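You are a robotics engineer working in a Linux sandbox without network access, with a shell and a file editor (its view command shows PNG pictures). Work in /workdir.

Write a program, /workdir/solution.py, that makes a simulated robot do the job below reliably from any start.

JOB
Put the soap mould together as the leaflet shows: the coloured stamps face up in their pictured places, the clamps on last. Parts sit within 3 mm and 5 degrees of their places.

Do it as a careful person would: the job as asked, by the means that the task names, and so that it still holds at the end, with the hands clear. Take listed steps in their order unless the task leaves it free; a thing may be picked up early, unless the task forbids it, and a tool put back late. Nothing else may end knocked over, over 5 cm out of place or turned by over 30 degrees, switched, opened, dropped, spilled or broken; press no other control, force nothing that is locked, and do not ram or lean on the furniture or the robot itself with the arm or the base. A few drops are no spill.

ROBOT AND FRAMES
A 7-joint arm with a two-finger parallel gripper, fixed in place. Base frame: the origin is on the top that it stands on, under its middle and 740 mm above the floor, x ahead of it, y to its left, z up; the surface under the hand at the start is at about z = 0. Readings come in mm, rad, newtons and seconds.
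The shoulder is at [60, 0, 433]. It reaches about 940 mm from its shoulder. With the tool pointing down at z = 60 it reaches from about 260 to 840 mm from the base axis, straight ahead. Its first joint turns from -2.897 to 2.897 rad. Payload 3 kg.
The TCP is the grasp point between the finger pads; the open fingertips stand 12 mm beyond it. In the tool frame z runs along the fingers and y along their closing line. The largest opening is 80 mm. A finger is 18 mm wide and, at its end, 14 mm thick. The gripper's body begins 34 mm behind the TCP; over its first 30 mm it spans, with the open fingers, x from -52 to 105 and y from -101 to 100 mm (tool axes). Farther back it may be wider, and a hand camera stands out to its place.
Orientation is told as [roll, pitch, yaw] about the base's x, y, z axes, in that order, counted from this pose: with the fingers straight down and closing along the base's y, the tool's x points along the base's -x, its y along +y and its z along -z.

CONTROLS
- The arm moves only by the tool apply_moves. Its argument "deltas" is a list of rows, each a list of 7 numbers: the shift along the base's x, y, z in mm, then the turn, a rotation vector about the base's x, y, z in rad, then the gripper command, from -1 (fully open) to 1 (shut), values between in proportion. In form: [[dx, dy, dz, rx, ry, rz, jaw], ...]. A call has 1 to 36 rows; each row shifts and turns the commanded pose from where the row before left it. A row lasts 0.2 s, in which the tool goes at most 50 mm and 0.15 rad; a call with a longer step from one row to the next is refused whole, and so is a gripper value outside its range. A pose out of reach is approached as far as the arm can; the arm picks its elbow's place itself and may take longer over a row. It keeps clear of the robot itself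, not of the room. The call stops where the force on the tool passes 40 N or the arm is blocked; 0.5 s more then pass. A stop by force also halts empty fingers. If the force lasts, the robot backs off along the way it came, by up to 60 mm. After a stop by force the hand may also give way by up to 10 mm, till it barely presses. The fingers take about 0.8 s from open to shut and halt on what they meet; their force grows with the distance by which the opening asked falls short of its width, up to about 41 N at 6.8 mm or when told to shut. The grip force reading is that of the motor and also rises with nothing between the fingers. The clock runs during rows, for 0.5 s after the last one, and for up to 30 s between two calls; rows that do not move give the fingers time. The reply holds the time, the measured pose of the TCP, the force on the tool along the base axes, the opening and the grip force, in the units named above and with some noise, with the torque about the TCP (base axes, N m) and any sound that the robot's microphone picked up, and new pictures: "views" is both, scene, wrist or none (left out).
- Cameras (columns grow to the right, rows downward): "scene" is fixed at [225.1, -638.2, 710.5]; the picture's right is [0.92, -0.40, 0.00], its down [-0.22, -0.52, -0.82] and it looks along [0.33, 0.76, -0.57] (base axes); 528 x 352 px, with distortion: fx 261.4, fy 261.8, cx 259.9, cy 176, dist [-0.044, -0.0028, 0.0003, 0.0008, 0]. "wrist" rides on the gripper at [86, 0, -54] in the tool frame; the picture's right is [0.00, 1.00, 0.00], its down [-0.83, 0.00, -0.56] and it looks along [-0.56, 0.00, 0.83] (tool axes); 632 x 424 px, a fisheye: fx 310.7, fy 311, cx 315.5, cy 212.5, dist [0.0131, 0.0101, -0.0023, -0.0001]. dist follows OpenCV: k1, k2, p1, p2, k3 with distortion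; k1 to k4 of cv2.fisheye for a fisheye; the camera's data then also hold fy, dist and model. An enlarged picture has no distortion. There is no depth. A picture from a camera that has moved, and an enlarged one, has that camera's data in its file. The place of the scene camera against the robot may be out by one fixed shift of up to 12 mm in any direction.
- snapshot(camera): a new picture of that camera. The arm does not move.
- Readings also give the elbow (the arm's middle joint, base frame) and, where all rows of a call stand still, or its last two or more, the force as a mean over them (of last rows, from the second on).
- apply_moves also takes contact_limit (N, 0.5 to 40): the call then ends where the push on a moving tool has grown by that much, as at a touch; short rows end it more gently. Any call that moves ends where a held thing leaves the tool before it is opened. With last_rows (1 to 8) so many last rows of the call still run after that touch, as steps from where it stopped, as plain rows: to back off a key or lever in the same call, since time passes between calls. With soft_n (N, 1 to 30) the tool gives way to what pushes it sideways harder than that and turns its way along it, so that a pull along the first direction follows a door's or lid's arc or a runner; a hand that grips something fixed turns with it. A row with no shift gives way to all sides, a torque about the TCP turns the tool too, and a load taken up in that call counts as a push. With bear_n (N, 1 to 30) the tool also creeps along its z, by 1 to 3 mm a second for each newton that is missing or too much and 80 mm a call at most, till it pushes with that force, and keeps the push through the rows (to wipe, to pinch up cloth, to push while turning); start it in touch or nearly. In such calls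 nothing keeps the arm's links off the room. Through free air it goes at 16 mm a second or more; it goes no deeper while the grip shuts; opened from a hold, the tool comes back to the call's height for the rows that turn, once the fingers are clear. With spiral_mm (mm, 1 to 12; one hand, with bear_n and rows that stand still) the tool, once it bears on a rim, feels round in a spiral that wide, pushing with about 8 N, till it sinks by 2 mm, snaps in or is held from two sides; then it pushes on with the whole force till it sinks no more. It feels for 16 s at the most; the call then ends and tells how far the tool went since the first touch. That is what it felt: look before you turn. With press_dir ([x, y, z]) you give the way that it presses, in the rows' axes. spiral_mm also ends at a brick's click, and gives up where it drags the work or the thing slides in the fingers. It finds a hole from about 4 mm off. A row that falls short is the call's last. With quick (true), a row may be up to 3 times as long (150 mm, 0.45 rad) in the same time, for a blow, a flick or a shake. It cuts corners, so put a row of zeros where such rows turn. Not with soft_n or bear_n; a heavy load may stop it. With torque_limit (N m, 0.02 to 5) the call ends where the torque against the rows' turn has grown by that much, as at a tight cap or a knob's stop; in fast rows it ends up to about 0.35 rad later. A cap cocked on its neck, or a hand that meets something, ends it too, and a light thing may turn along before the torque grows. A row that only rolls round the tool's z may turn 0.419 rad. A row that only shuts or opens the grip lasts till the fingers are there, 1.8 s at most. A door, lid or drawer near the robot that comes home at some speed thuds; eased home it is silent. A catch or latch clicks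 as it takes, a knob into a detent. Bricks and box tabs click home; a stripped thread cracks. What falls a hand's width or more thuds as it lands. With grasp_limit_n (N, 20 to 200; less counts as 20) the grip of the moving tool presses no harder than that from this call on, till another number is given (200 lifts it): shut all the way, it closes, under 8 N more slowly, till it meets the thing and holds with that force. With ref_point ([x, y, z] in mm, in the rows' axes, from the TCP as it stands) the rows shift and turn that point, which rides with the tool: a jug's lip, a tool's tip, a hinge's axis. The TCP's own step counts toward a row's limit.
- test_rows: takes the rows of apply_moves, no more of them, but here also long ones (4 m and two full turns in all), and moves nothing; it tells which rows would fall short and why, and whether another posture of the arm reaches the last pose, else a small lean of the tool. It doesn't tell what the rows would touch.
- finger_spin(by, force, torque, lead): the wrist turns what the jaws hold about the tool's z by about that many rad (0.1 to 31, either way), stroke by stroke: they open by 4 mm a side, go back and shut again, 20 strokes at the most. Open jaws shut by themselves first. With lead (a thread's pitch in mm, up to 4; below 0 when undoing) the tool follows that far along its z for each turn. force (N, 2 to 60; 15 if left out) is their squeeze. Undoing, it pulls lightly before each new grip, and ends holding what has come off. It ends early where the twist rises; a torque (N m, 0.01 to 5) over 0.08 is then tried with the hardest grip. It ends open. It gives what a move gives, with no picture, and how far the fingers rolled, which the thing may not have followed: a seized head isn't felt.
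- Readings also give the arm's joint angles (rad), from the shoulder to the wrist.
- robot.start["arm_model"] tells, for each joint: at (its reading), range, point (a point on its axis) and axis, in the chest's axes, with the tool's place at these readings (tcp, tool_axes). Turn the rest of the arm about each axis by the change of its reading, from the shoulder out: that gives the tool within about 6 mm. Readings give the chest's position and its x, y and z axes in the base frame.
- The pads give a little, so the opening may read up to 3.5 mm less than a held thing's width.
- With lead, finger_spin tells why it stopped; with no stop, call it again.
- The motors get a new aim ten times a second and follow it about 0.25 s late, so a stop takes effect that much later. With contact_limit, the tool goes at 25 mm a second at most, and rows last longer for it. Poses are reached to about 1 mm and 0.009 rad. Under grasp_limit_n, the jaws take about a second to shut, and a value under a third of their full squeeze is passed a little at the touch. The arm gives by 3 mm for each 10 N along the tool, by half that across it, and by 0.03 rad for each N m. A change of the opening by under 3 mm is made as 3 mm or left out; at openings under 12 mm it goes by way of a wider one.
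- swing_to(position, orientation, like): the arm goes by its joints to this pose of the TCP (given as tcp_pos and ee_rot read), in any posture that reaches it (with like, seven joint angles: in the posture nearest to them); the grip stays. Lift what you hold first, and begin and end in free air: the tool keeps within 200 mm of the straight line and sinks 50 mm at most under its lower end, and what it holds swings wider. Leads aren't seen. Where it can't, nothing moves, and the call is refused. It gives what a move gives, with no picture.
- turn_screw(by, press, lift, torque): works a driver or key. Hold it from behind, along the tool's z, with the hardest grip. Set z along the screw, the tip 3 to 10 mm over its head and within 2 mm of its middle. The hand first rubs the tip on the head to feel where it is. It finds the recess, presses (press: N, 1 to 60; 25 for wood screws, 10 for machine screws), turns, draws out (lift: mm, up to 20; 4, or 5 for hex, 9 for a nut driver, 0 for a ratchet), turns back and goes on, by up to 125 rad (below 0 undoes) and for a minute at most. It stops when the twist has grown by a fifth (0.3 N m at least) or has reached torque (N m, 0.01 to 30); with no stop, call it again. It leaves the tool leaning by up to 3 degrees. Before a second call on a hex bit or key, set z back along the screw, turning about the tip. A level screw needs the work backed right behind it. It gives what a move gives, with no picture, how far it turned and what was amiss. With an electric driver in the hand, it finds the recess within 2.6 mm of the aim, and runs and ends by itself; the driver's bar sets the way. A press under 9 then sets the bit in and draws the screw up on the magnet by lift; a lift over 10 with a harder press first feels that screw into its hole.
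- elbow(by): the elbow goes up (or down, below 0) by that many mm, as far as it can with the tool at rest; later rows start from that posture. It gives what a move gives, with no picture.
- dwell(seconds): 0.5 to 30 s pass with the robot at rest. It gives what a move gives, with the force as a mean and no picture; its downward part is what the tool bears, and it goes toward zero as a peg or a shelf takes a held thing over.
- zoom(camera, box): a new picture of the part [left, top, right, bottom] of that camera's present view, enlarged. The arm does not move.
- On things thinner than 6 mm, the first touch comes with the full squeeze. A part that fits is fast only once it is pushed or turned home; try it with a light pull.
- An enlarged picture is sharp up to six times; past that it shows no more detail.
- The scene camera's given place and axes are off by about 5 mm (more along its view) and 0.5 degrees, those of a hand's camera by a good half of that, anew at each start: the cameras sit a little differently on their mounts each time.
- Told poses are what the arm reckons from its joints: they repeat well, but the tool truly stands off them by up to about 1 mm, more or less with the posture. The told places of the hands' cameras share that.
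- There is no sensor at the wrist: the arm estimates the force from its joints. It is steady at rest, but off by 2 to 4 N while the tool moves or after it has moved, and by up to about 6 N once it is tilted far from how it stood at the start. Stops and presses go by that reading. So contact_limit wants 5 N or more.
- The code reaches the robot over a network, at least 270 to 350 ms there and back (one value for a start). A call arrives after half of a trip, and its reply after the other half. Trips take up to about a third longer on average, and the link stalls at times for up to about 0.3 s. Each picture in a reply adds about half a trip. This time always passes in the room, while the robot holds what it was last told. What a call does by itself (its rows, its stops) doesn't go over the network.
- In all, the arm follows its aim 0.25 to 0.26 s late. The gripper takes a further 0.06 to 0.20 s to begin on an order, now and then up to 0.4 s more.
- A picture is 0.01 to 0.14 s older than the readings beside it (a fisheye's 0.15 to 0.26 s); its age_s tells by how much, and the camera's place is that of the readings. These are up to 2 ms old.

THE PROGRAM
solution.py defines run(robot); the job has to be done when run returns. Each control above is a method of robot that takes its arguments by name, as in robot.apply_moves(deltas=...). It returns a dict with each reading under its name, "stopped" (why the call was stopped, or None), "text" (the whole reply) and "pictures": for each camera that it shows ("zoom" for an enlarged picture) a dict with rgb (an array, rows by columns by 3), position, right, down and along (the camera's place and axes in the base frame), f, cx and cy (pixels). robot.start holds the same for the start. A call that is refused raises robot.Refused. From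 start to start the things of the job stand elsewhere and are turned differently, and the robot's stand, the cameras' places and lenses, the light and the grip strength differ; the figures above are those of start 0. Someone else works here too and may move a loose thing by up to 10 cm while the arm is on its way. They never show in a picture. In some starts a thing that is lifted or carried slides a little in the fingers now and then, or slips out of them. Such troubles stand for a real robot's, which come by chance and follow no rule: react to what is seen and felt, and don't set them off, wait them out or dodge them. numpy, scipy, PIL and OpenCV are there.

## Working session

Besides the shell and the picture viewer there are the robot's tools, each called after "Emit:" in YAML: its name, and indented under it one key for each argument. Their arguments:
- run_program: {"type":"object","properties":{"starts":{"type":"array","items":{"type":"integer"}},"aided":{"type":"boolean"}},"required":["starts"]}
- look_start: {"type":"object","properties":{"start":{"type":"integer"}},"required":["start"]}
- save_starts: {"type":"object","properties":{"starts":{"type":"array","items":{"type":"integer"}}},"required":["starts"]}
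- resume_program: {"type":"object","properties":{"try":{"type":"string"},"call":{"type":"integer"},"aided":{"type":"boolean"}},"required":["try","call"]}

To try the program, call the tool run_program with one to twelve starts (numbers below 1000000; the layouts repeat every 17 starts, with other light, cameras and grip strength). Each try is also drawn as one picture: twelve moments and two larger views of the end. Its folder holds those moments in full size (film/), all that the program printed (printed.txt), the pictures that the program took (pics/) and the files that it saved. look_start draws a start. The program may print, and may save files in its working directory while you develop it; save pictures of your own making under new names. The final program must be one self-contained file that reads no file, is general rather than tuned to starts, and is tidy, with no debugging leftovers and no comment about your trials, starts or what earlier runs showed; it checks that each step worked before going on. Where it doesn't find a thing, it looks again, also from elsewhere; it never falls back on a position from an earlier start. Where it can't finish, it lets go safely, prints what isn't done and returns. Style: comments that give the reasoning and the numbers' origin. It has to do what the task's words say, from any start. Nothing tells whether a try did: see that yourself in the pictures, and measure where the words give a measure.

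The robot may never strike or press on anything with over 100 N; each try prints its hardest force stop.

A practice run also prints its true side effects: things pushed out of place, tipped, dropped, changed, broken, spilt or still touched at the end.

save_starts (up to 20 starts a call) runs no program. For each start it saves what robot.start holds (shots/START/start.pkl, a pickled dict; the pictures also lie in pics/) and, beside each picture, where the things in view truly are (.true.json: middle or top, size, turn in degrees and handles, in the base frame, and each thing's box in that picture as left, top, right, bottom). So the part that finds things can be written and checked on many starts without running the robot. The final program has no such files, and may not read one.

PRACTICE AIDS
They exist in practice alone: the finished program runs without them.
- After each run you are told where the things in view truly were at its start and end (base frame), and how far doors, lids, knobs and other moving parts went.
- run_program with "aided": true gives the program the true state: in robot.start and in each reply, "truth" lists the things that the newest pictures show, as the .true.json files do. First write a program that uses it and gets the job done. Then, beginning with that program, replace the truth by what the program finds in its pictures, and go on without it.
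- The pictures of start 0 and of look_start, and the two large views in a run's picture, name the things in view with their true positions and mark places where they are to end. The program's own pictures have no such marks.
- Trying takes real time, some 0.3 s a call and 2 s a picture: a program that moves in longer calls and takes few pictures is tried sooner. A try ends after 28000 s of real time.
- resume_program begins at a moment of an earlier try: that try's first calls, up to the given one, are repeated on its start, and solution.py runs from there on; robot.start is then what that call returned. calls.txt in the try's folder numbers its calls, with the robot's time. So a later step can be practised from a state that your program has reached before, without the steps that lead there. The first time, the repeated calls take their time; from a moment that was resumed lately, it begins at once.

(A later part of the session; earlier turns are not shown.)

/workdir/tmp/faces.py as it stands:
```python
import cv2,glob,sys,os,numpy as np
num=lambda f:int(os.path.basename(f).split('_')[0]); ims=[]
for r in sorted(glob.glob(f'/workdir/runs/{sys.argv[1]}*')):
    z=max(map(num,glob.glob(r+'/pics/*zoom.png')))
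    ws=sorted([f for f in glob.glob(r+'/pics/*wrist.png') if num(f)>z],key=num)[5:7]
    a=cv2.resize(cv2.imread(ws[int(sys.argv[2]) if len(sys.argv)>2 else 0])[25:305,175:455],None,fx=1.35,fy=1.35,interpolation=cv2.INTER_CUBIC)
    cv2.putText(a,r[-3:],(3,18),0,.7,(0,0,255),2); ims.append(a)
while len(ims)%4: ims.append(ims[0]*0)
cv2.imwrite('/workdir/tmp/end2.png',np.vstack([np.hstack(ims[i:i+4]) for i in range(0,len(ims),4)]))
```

View /workdir/tmp/end2_a.png

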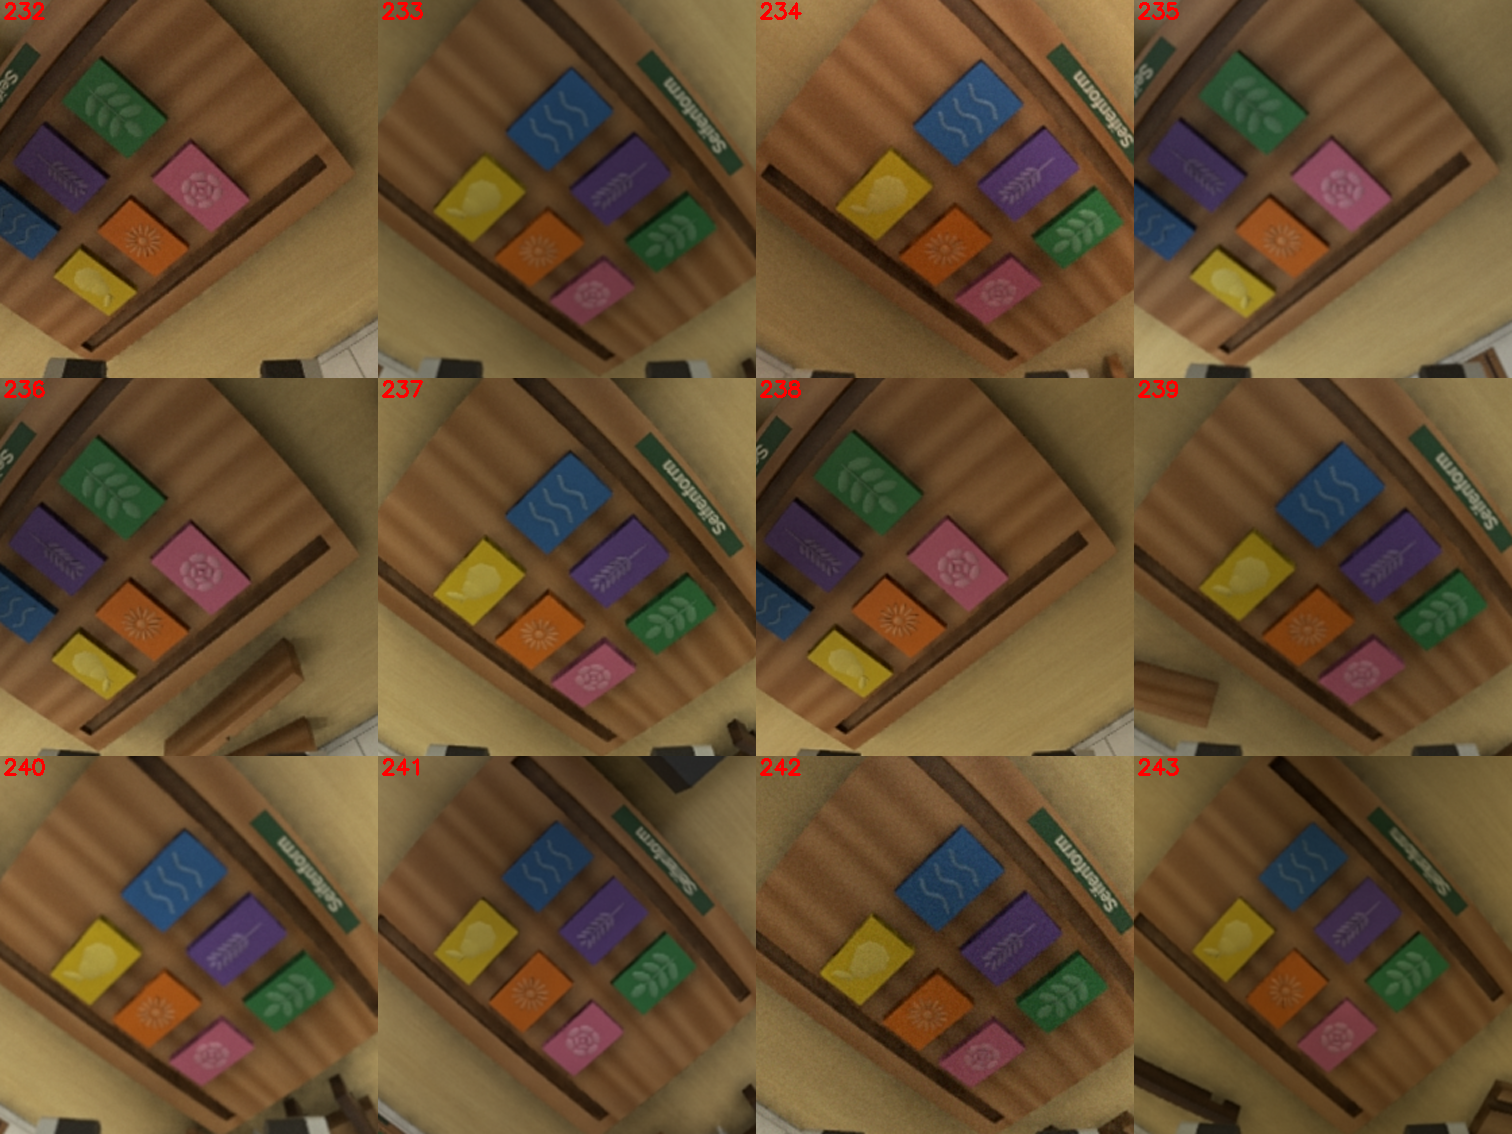

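View /workdir/runs/083_start241/film.png

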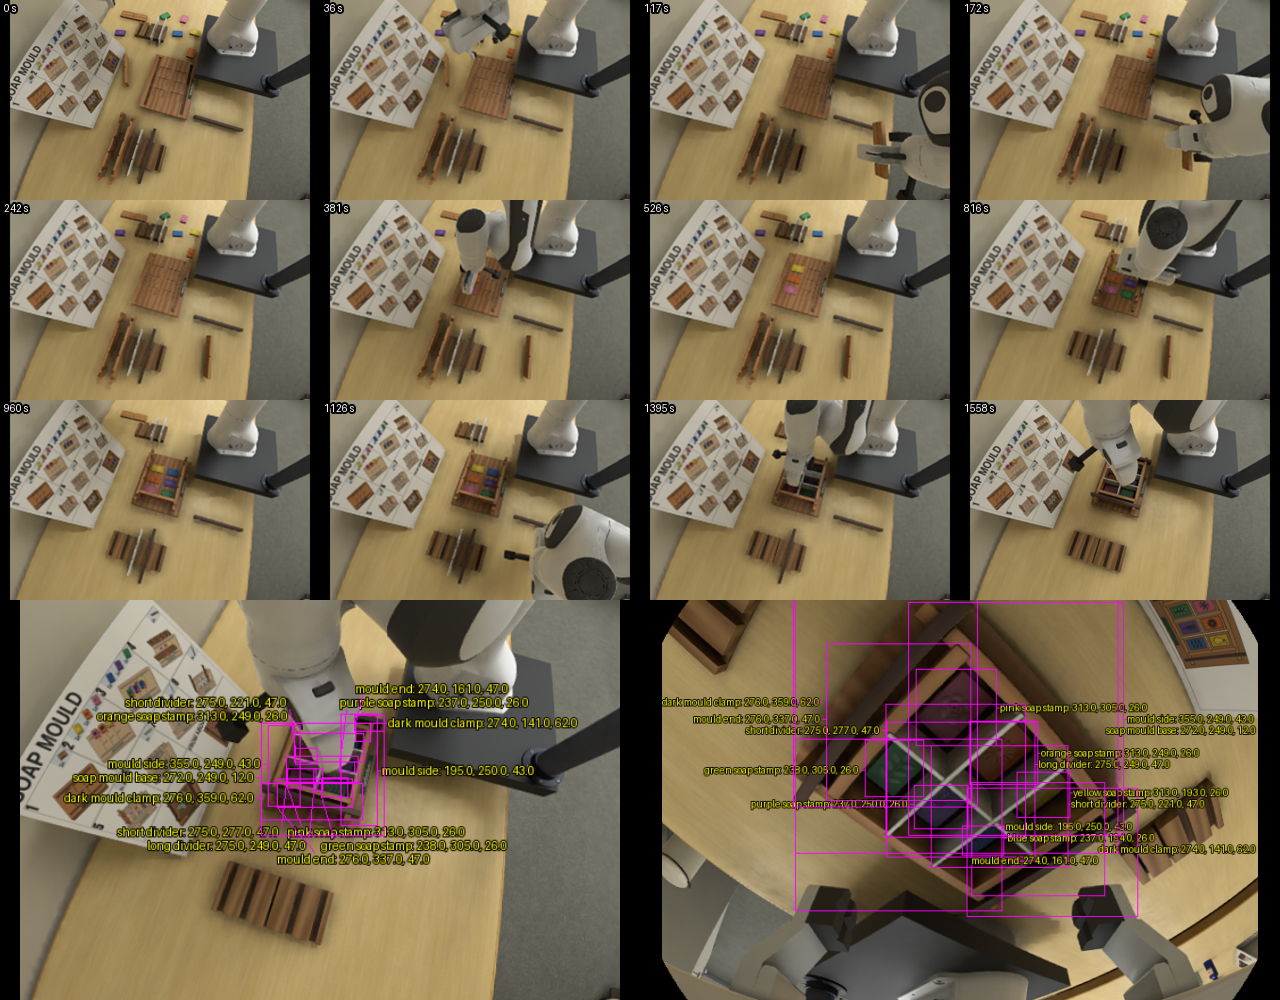

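Emit:
run_program:
  starts: [244,245,246,247,248]

```text
start 244: the program ran to its end; ended at 1329 s after 607 calls; force stops 0; side effects: none; picture: runs/084_start244/film.png
truly, at the start (base frame, mm): pink soap stamp middle [586.0, 86.0, 6.0], turned -14.0 degrees; orange soap stamp middle [203.0, 147.0, 6.0], turned -80.0 degrees; yellow soap stamp middle [240.0, 28.0, 6.0], turned 83.0 degrees; green soap stamp middle [263.0, -116.0, 6.0], turned 132.0 degrees; purple soap stamp middle [255.0, 89.0, 6.0], turned -86.0 degrees; blue soap stamp middle [386.0, 205.0, 6.0], turned -23.0 degrees; dark mould clamp middle [73.0, 585.0, 14.0], turned -31.0 degrees; dark mould clamp middle [445.0, 610.0, 14.0], turned 101.0 degrees; long divider middle [265.0, 656.0, 29.0], turned -74.0 degrees; mould side middle [312.0, 669.0, 33.0], turned -74.0 degrees; mould side middle [358.0, 682.0, 33.0], turned 106.0 degrees; short divider middle [352.0, 61.0, 29.0], turned -92.0 degrees; short divider middle [394.0, 59.0, 29.0], turned -92.0 degrees; mould end middle [450.0, 272.0, 23.0], turned 94.0 degrees; mould end middle [478.0, 57.0, 29.0], turned -92.0 degrees; leaflet middle [603.0, 435.0, 133.0], turned -90.0 degrees
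truly, at the end (base frame, mm): pink soap stamp middle [276.0, 406.0, 26.0], turned 90.0 degrees; orange soap stamp middle [276.0, 350.0, 26.0], turned -90.0 degrees; yellow soap stamp middle [276.0, 294.0, 26.0], turned -90.0 degrees; green soap stamp middle [200.0, 406.0, 26.0], turned -90.0 degrees; purple soap stamp middle [200.0, 350.0, 26.0], turned -90.0 degrees; blue soap stamp middle [200.0, 294.0, 26.0], turned -90.0 degrees; dark mould clamp middle [238.0, 459.0, 62.0], turned 0.0 degrees; dark mould clamp middle [237.0, 241.0, 62.0], turned -180.0 degrees; long divider middle [238.0, 350.0, 47.0], turned -90.0 degrees; mould side middle [158.0, 350.0, 43.0], turned -90.0 degrees; mould side middle [317.0, 350.0, 43.0], turned 90.0 degrees; short divider middle [237.0, 322.0, 47.0], turned 0.0 degrees; short divider middle [238.0, 378.0, 47.0], turned 0.0 degrees; mould end middle [237.0, 262.0, 47.0], turned 0.0 degrees; mould end middle [238.0, 438.0, 47.0], turned 180.0 degrees; soap mould base middle [234.0, 350.0, 12.0], turned -90.0 degrees
pink stamp: the pink stamp is not under the hand
pink stamp: the pink stamp is not where it was
The mould is together.

start 245: the program ran to its end; ended at 1272 s after 569 calls; force stops 0; side effects: none; picture: runs/084_start245/film.png
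truly, at the start (base frame, mm): pink soap stamp middle [479.0, -85.0, 6.0], turned -18.0 degrees; orange soap stamp middle [212.0, -21.0, 6.0], turned -129.0 degrees; yellow soap stamp middle [68.0, -163.0, 6.0], turned -56.0 degrees; green soap stamp middle [229.0, -346.0, 6.0], turned -6.0 degrees; purple soap stamp middle [558.0, -51.0, 6.0], turned 59.0 degrees; blue soap stamp middle [181.0, -71.0, 6.0], turned -134.0 degrees; dark mould clamp middle [440.0, 329.0, 14.0], turned 57.0 degrees; dark mould clamp middle [654.0, 281.0, 20.0], turned -150.0 degrees; long divider middle [678.0, 239.0, 29.0], turned -150.0 degrees; mould side middle [702.0, 197.0, 33.0], turned -150.0 degrees; mould side middle [725.0, 156.0, 33.0], turned 30.0 degrees; short divider middle [307.0, -169.0, 29.0], turned -132.0 degrees; short divider middle [338.0, -197.0, 29.0], turned -132.0 degrees; mould end middle [369.0, -226.0, 29.0], turned -132.0 degrees; mould end middle [481.0, -352.0, 23.0], turned -14.0 degrees; soap mould base middle [413.0, 82.0, 12.0], turned -135.0 degrees
truly, at the end (base frame, mm): pink soap stamp middle [482.0, 92.0, 26.0], turned 45.0 degrees; orange soap stamp middle [443.0, 52.0, 26.0], turned 45.0 degrees; yellow soap stamp middle [403.0, 13.0, 26.0], turned -135.0 degrees; green soap stamp middle [428.0, 145.0, 26.0], turned -135.0 degrees; purple soap stamp middle [388.0, 106.0, 26.0], turned -135.0 degrees; blue soap stamp middle [349.0, 66.0, 26.0], turned 45.0 degrees; dark mould clamp middle [493.0, 156.0, 62.0], turned 135.0 degrees; dark mould clamp middle [338.0, 3.0, 62.0], turned -45.0 degrees; long divider middle [415.0, 79.0, 47.0], turned 45.0 degrees; mould side middle [359.0, 136.0, 43.0], turned -135.0 degrees; mould side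 middle [472.0, 23.0, 43.0], turned 45.0 degrees; short divider middle [396.0, 60.0, 47.0], turned -45.0 degrees; short divider middle [435.0, 99.0, 47.0], turned -45.0 degrees; mould end middle [353.0, 17.0, 47.0], turned -45.0 degrees; mould end middle [478.0, 142.0, 47.0], turned 135.0 degrees; soap mould base middle [413.0, 82.0, 12.0], turned -135.0 degrees
The mould is together.

start 246: the program ran to its end; ended at 1175 s after 511 calls; force stops 0; side effects: none; picture: runs/084_start246/film.png
truly, at the start (base frame, mm): pink soap stamp middle [176.0, -506.0, 6.0], turned 72.0 degrees; orange soap stamp middle [437.0, -212.0, 6.0], turned -55.0 degrees; yellow soap stamp middle [135.0, -216.0, 6.0], turned -146.0 degrees; green soap stamp middle [23.0, -290.0, 6.0], turned 88.0 degrees; purple soap stamp middle [379.0, -300.0, 6.0], turned -19.0 degrees; blue soap stamp middle [246.0, -236.0, 6.0], turned 40.0 degrees; dark mould clamp middle [507.0, 327.0, 14.0], turned 9.0 degrees; dark mould clamp middle [623.0, 189.0, 19.0], turned 57.0 degrees; long divider middle [631.0, 113.0, 29.0], turned -122.0 degrees; mould side middle [671.0, 87.0, 33.0], turned -122.0 degrees; mould side middle [712.0, 61.0, 33.0], turned 58.0 degrees; short divider middle [223.0, -343.0, 29.0], turned -135.0 degrees; short divider middle [253.0, -373.0, 29.0], turned -135.0 degrees; mould end middle [410.0, -529.0, 23.0], turned -111.0 degrees; mould end middle [312.0, -432.0, 29.0], turned -135.0 degrees; slotted rest middle [267.0, -387.0, 10.0], turned -135.0 degrees
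truly, at the end (base frame, mm): pink soap stamp middle [411.0, -50.0, 26.0], turned 45.0 degrees; orange soap stamp middle [372.0, -89.0, 26.0], turned 45.0 degrees; yellow soap stamp middle [332.0, -129.0, 26.0], turned -135.0 degrees; green soap stamp middle [358.0, 4.0, 26.0], turned -135.0 degrees; purple soap stamp middle [318.0, -35.0, 26.0], turned -135.0 degrees; blue soap stamp middle [278.0, -75.0, 26.0], turned 45.0 degrees; dark mould clamp middle [421.0, 15.0, 62.0], turned 135.0 degrees; dark mould clamp middle [267.0, -140.0, 62.0], turned 135.0 degrees; long divider middle [345.0, -62.0, 47.0], turned -135.0 degrees; mould side middle [288.0, -6.0, 43.0], turned -135.0 degrees; mould side middle [401.0, -119.0, 43.0], turned 45.0 degrees; short divider middle [325.0, -82.0, 47.0], turned 135.0 degrees; short divider middle [365.0, -42.0, 47.0], turned 135.0 degrees; mould end middle [283.0, -124.0, 47.0], turned -45.0 degrees; mould end middle [407.0, 0.0, 47.0], turned 135.0 degrees; soap mould base middle [342.0, -60.0, 12.0], turned -135.0 degrees
The mould is together.

start 247: the program ran to its end; ended at 1376 s after 625 calls; force stops 0; side effects: none; picture: runs/084_start247/film.png
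truly, at the start (base frame, mm): pink soap stamp middle [238.0, -127.0, 6.0], turned -153.0 degrees; orange soap stamp middle [263.0, 12.0, 6.0], turned -167.0 degrees; yellow soap stamp middle [527.0, -283.0, 6.0], turned -101.0 degrees; green soap stamp middle [188.0, -187.0, 6.0], turned -82.0 degrees; purple soap stamp middle [350.0, -39.0, 6.0], turned -132.0 degrees; blue soap stamp middle [492.0, -161.0, 6.0], turned 37.0 degrees; dark mould clamp middle [588.0, 461.0, 14.0], turned -137.0 degrees; dark mould clamp middle [689.0, 270.0, 20.0], turned -110.0 degrees; long divider middle [734.0, 254.0, 29.0], turned -110.0 degrees; mould side middle [779.0, 237.0, 33.0], turned -110.0 degrees; mould side middle [824.0, 220.0, 33.0], turned 70.0 degrees; short divider middle [329.0, -166.0, 29.0], turned -135.0 degrees; short divider middle [359.0, -196.0, 29.0], turned -135.0 degrees; mould end middle [584.0, 2.0, 23.0], turned 68.0 degrees; mould end middle [418.0, -255.0, 29.0], turned -135.0 degrees; soap mould base middle [449.0, 117.0, 12.0], turned -135.0 degrees
truly, at the end (base frame, mm): pink soap stamp middle [517.0, 127.0, 26.0], turned -135.0 degrees; orange soap stamp middle [478.0, 88.0, 26.0], turned 45.0 degrees; yellow soap stamp middle [438.0, 48.0, 26.0], turned -135.0 degrees; green soap stamp middle [464.0, 181.0, 26.0], turned -135.0 degrees; purple soap stamp middle [424.0, 141.0, 26.0], turned -135.0 degrees; blue soap stamp middle [384.0, 102.0, 26.0], turned -135.0 degrees; dark mould clamp middle [528.0, 191.0, 62.0], turned -45.0 degrees; dark mould clamp middle [374.0, 38.0, 62.0], turned -45.0 degrees; long divider middle [450.0, 115.0, 47.0], turned -135.0 degrees; mould side middle [394.0, 171.0, 43.0], turned -135.0 degrees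; mould side middle [507.0, 58.0, 43.0], turned 45.0 degrees; short divider middle [431.0, 95.0, 47.0], turned -45.0 degrees; short divider middle [470.0, 135.0, 47.0], turned -45.0 degrees; mould end middle [388.0, 53.0, 47.0], turned -45.0 degrees; mould end middle [513.0, 177.0, 47.0], turned 135.0 degrees; soap mould base middle [448.0, 117.0, 12.0], turned -135.0 degrees
orange stamp: the orange stamp is not under the hand
orange stamp: the orange stamp is not where it was
orange stamp: the orange stamp slipped out
side: the side is not where it was
long divider: the long divider is not where it was
The mould is together.

start 248: the program ran to its end; ended at 1256 s after 545 calls; force stops 0; side effects: none; picture: runs/084_start248/film.png
truly, at the start (base frame, mm): pink soap stamp middle [320.0, -188.0, 6.0], turned -108.0 degrees; orange soap stamp middle [198.0, -108.0, 6.0], turned -82.0 degrees; yellow soap stamp middle [500.0, -347.0, 6.0], turned 164.0 degrees; green soap stamp middle [110.0, -261.0, 6.0], turned -54.0 degrees; purple soap stamp middle [440.0, 223.0, 6.0], turned 76.0 degrees; blue soap stamp middle [213.0, -222.0, 6.0], turned -86.0 degrees; dark mould clamp middle [123.0, 445.0, 14.0], turned -87.0 degrees; dark mould clamp middle [509.0, 267.0, 14.0], turned 95.0 degrees; long divider middle [353.0, 441.0, 29.0], turned -84.0 degrees; mould side middle [401.0, 446.0, 33.0], turned -84.0 degrees; mould side middle [448.0, 452.0, 33.0], turned 96.0 degrees; short divider middle [406.0, -182.0, 29.0], turned -90.0 degrees; short divider middle [448.0, -182.0, 29.0], turned -90.0 degrees; mould end middle [314.0, -399.0, 23.0], turned 143.0 degrees; mould end middle [472.0, 18.0, 23.0], turned -62.0 degrees;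 slotted rest middle [353.0, 441.0, 10.0], turned -84.0 degrees
truly, at the end (base frame, mm): pink soap stamp middle [326.0, 156.0, 26.0], turned 90.0 degrees; orange soap stamp middle [326.0, 100.0, 26.0], turned 90.0 degrees; yellow soap stamp middle [326.0, 44.0, 26.0], turned -90.0 degrees; green soap stamp middle [250.0, 156.0, 26.0], turned -90.0 degrees; purple soap stamp middle [250.0, 100.0, 26.0], turned -90.0 degrees; blue soap stamp middle [250.0, 44.0, 26.0], turned -90.0 degrees; dark mould clamp middle [288.0, 209.0, 62.0], turned -180.0 degrees; dark mould clamp middle [287.0, -9.0, 62.0], turned -180.0 degrees; long divider middle [287.0, 100.0, 47.0], turned -90.0 degrees; mould side middle [208.0, 100.0, 43.0], turned -90.0 degrees; mould side middle [368.0, 100.0, 43.0], turned 90.0 degrees; short divider middle [287.0, 128.0, 47.0], turned -180.0 degrees; short divider middle [287.0, 72.0, 47.0], turned 180.0 degrees; mould end middle [287.0, 12.0, 47.0], turned 0.0 degrees; mould end middle [287.0, 188.0, 47.0], turned 180.0 degrees; soap mould base middle [284.0, 100.0, 12.0], turned -90.0 degrees
The mould is together.
```

```bash
cd /workdir; python3 tmp/faces.py 084 0; cmp solution.py runs/084_start248/solution.py && cmp solution.py tmp/solution_v19.py && echo same; cat runs/08[34]_*/printed.txt | grep -c "slipped out"
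```

```text
same
7
```

View /workdir/tmp/end2.png

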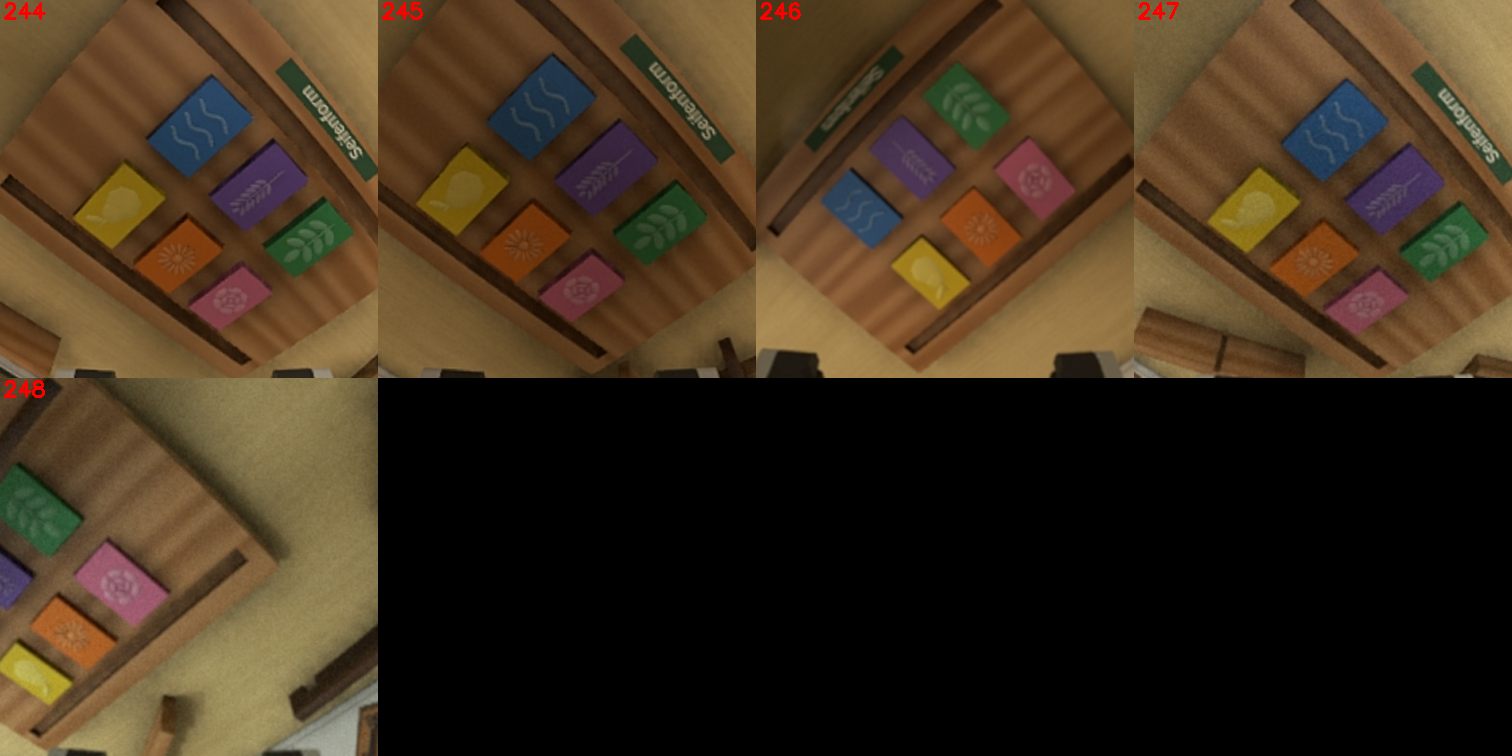

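```bash
cd /workdir && python3 tmp/faces.py 084 1
```

```text
(no output)
```

View /workdir/tmp/end2.png

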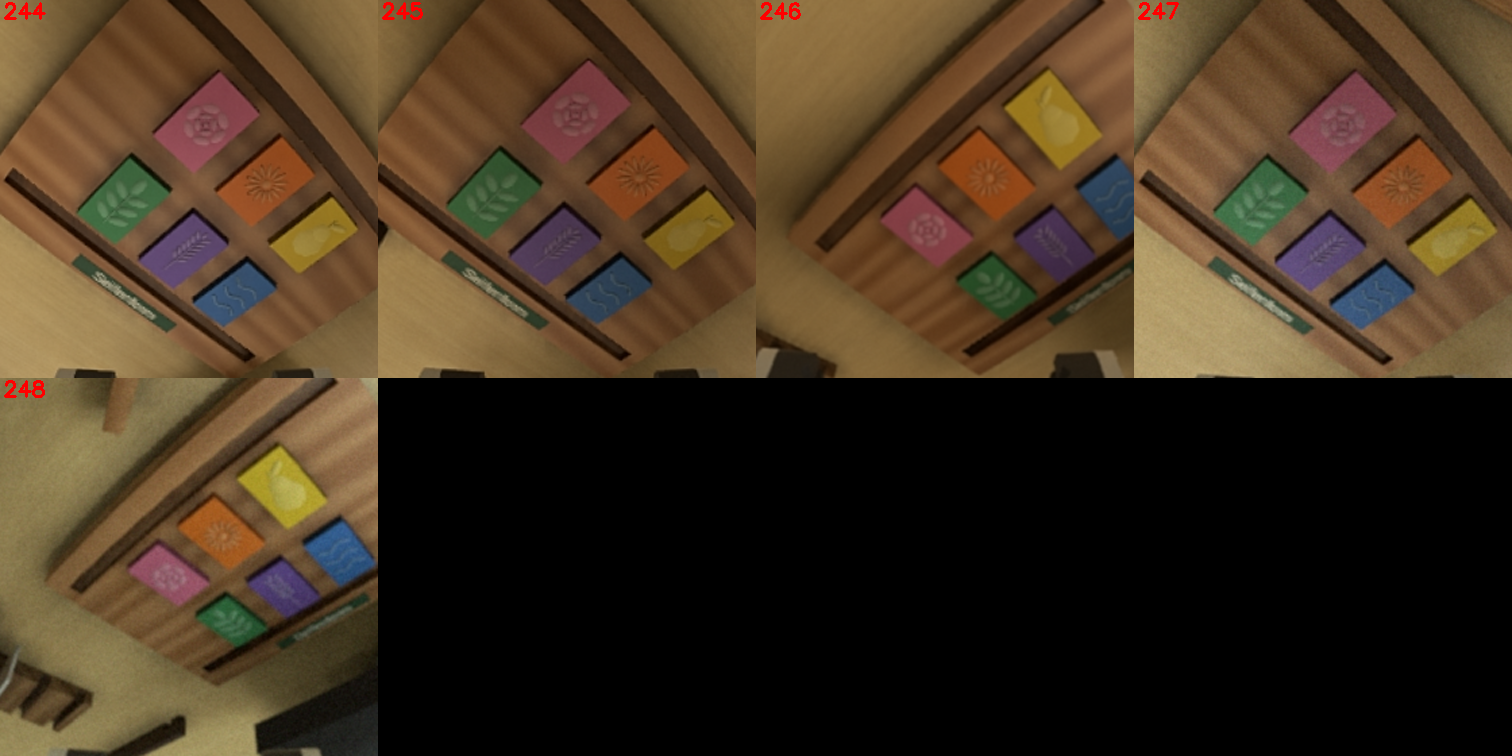

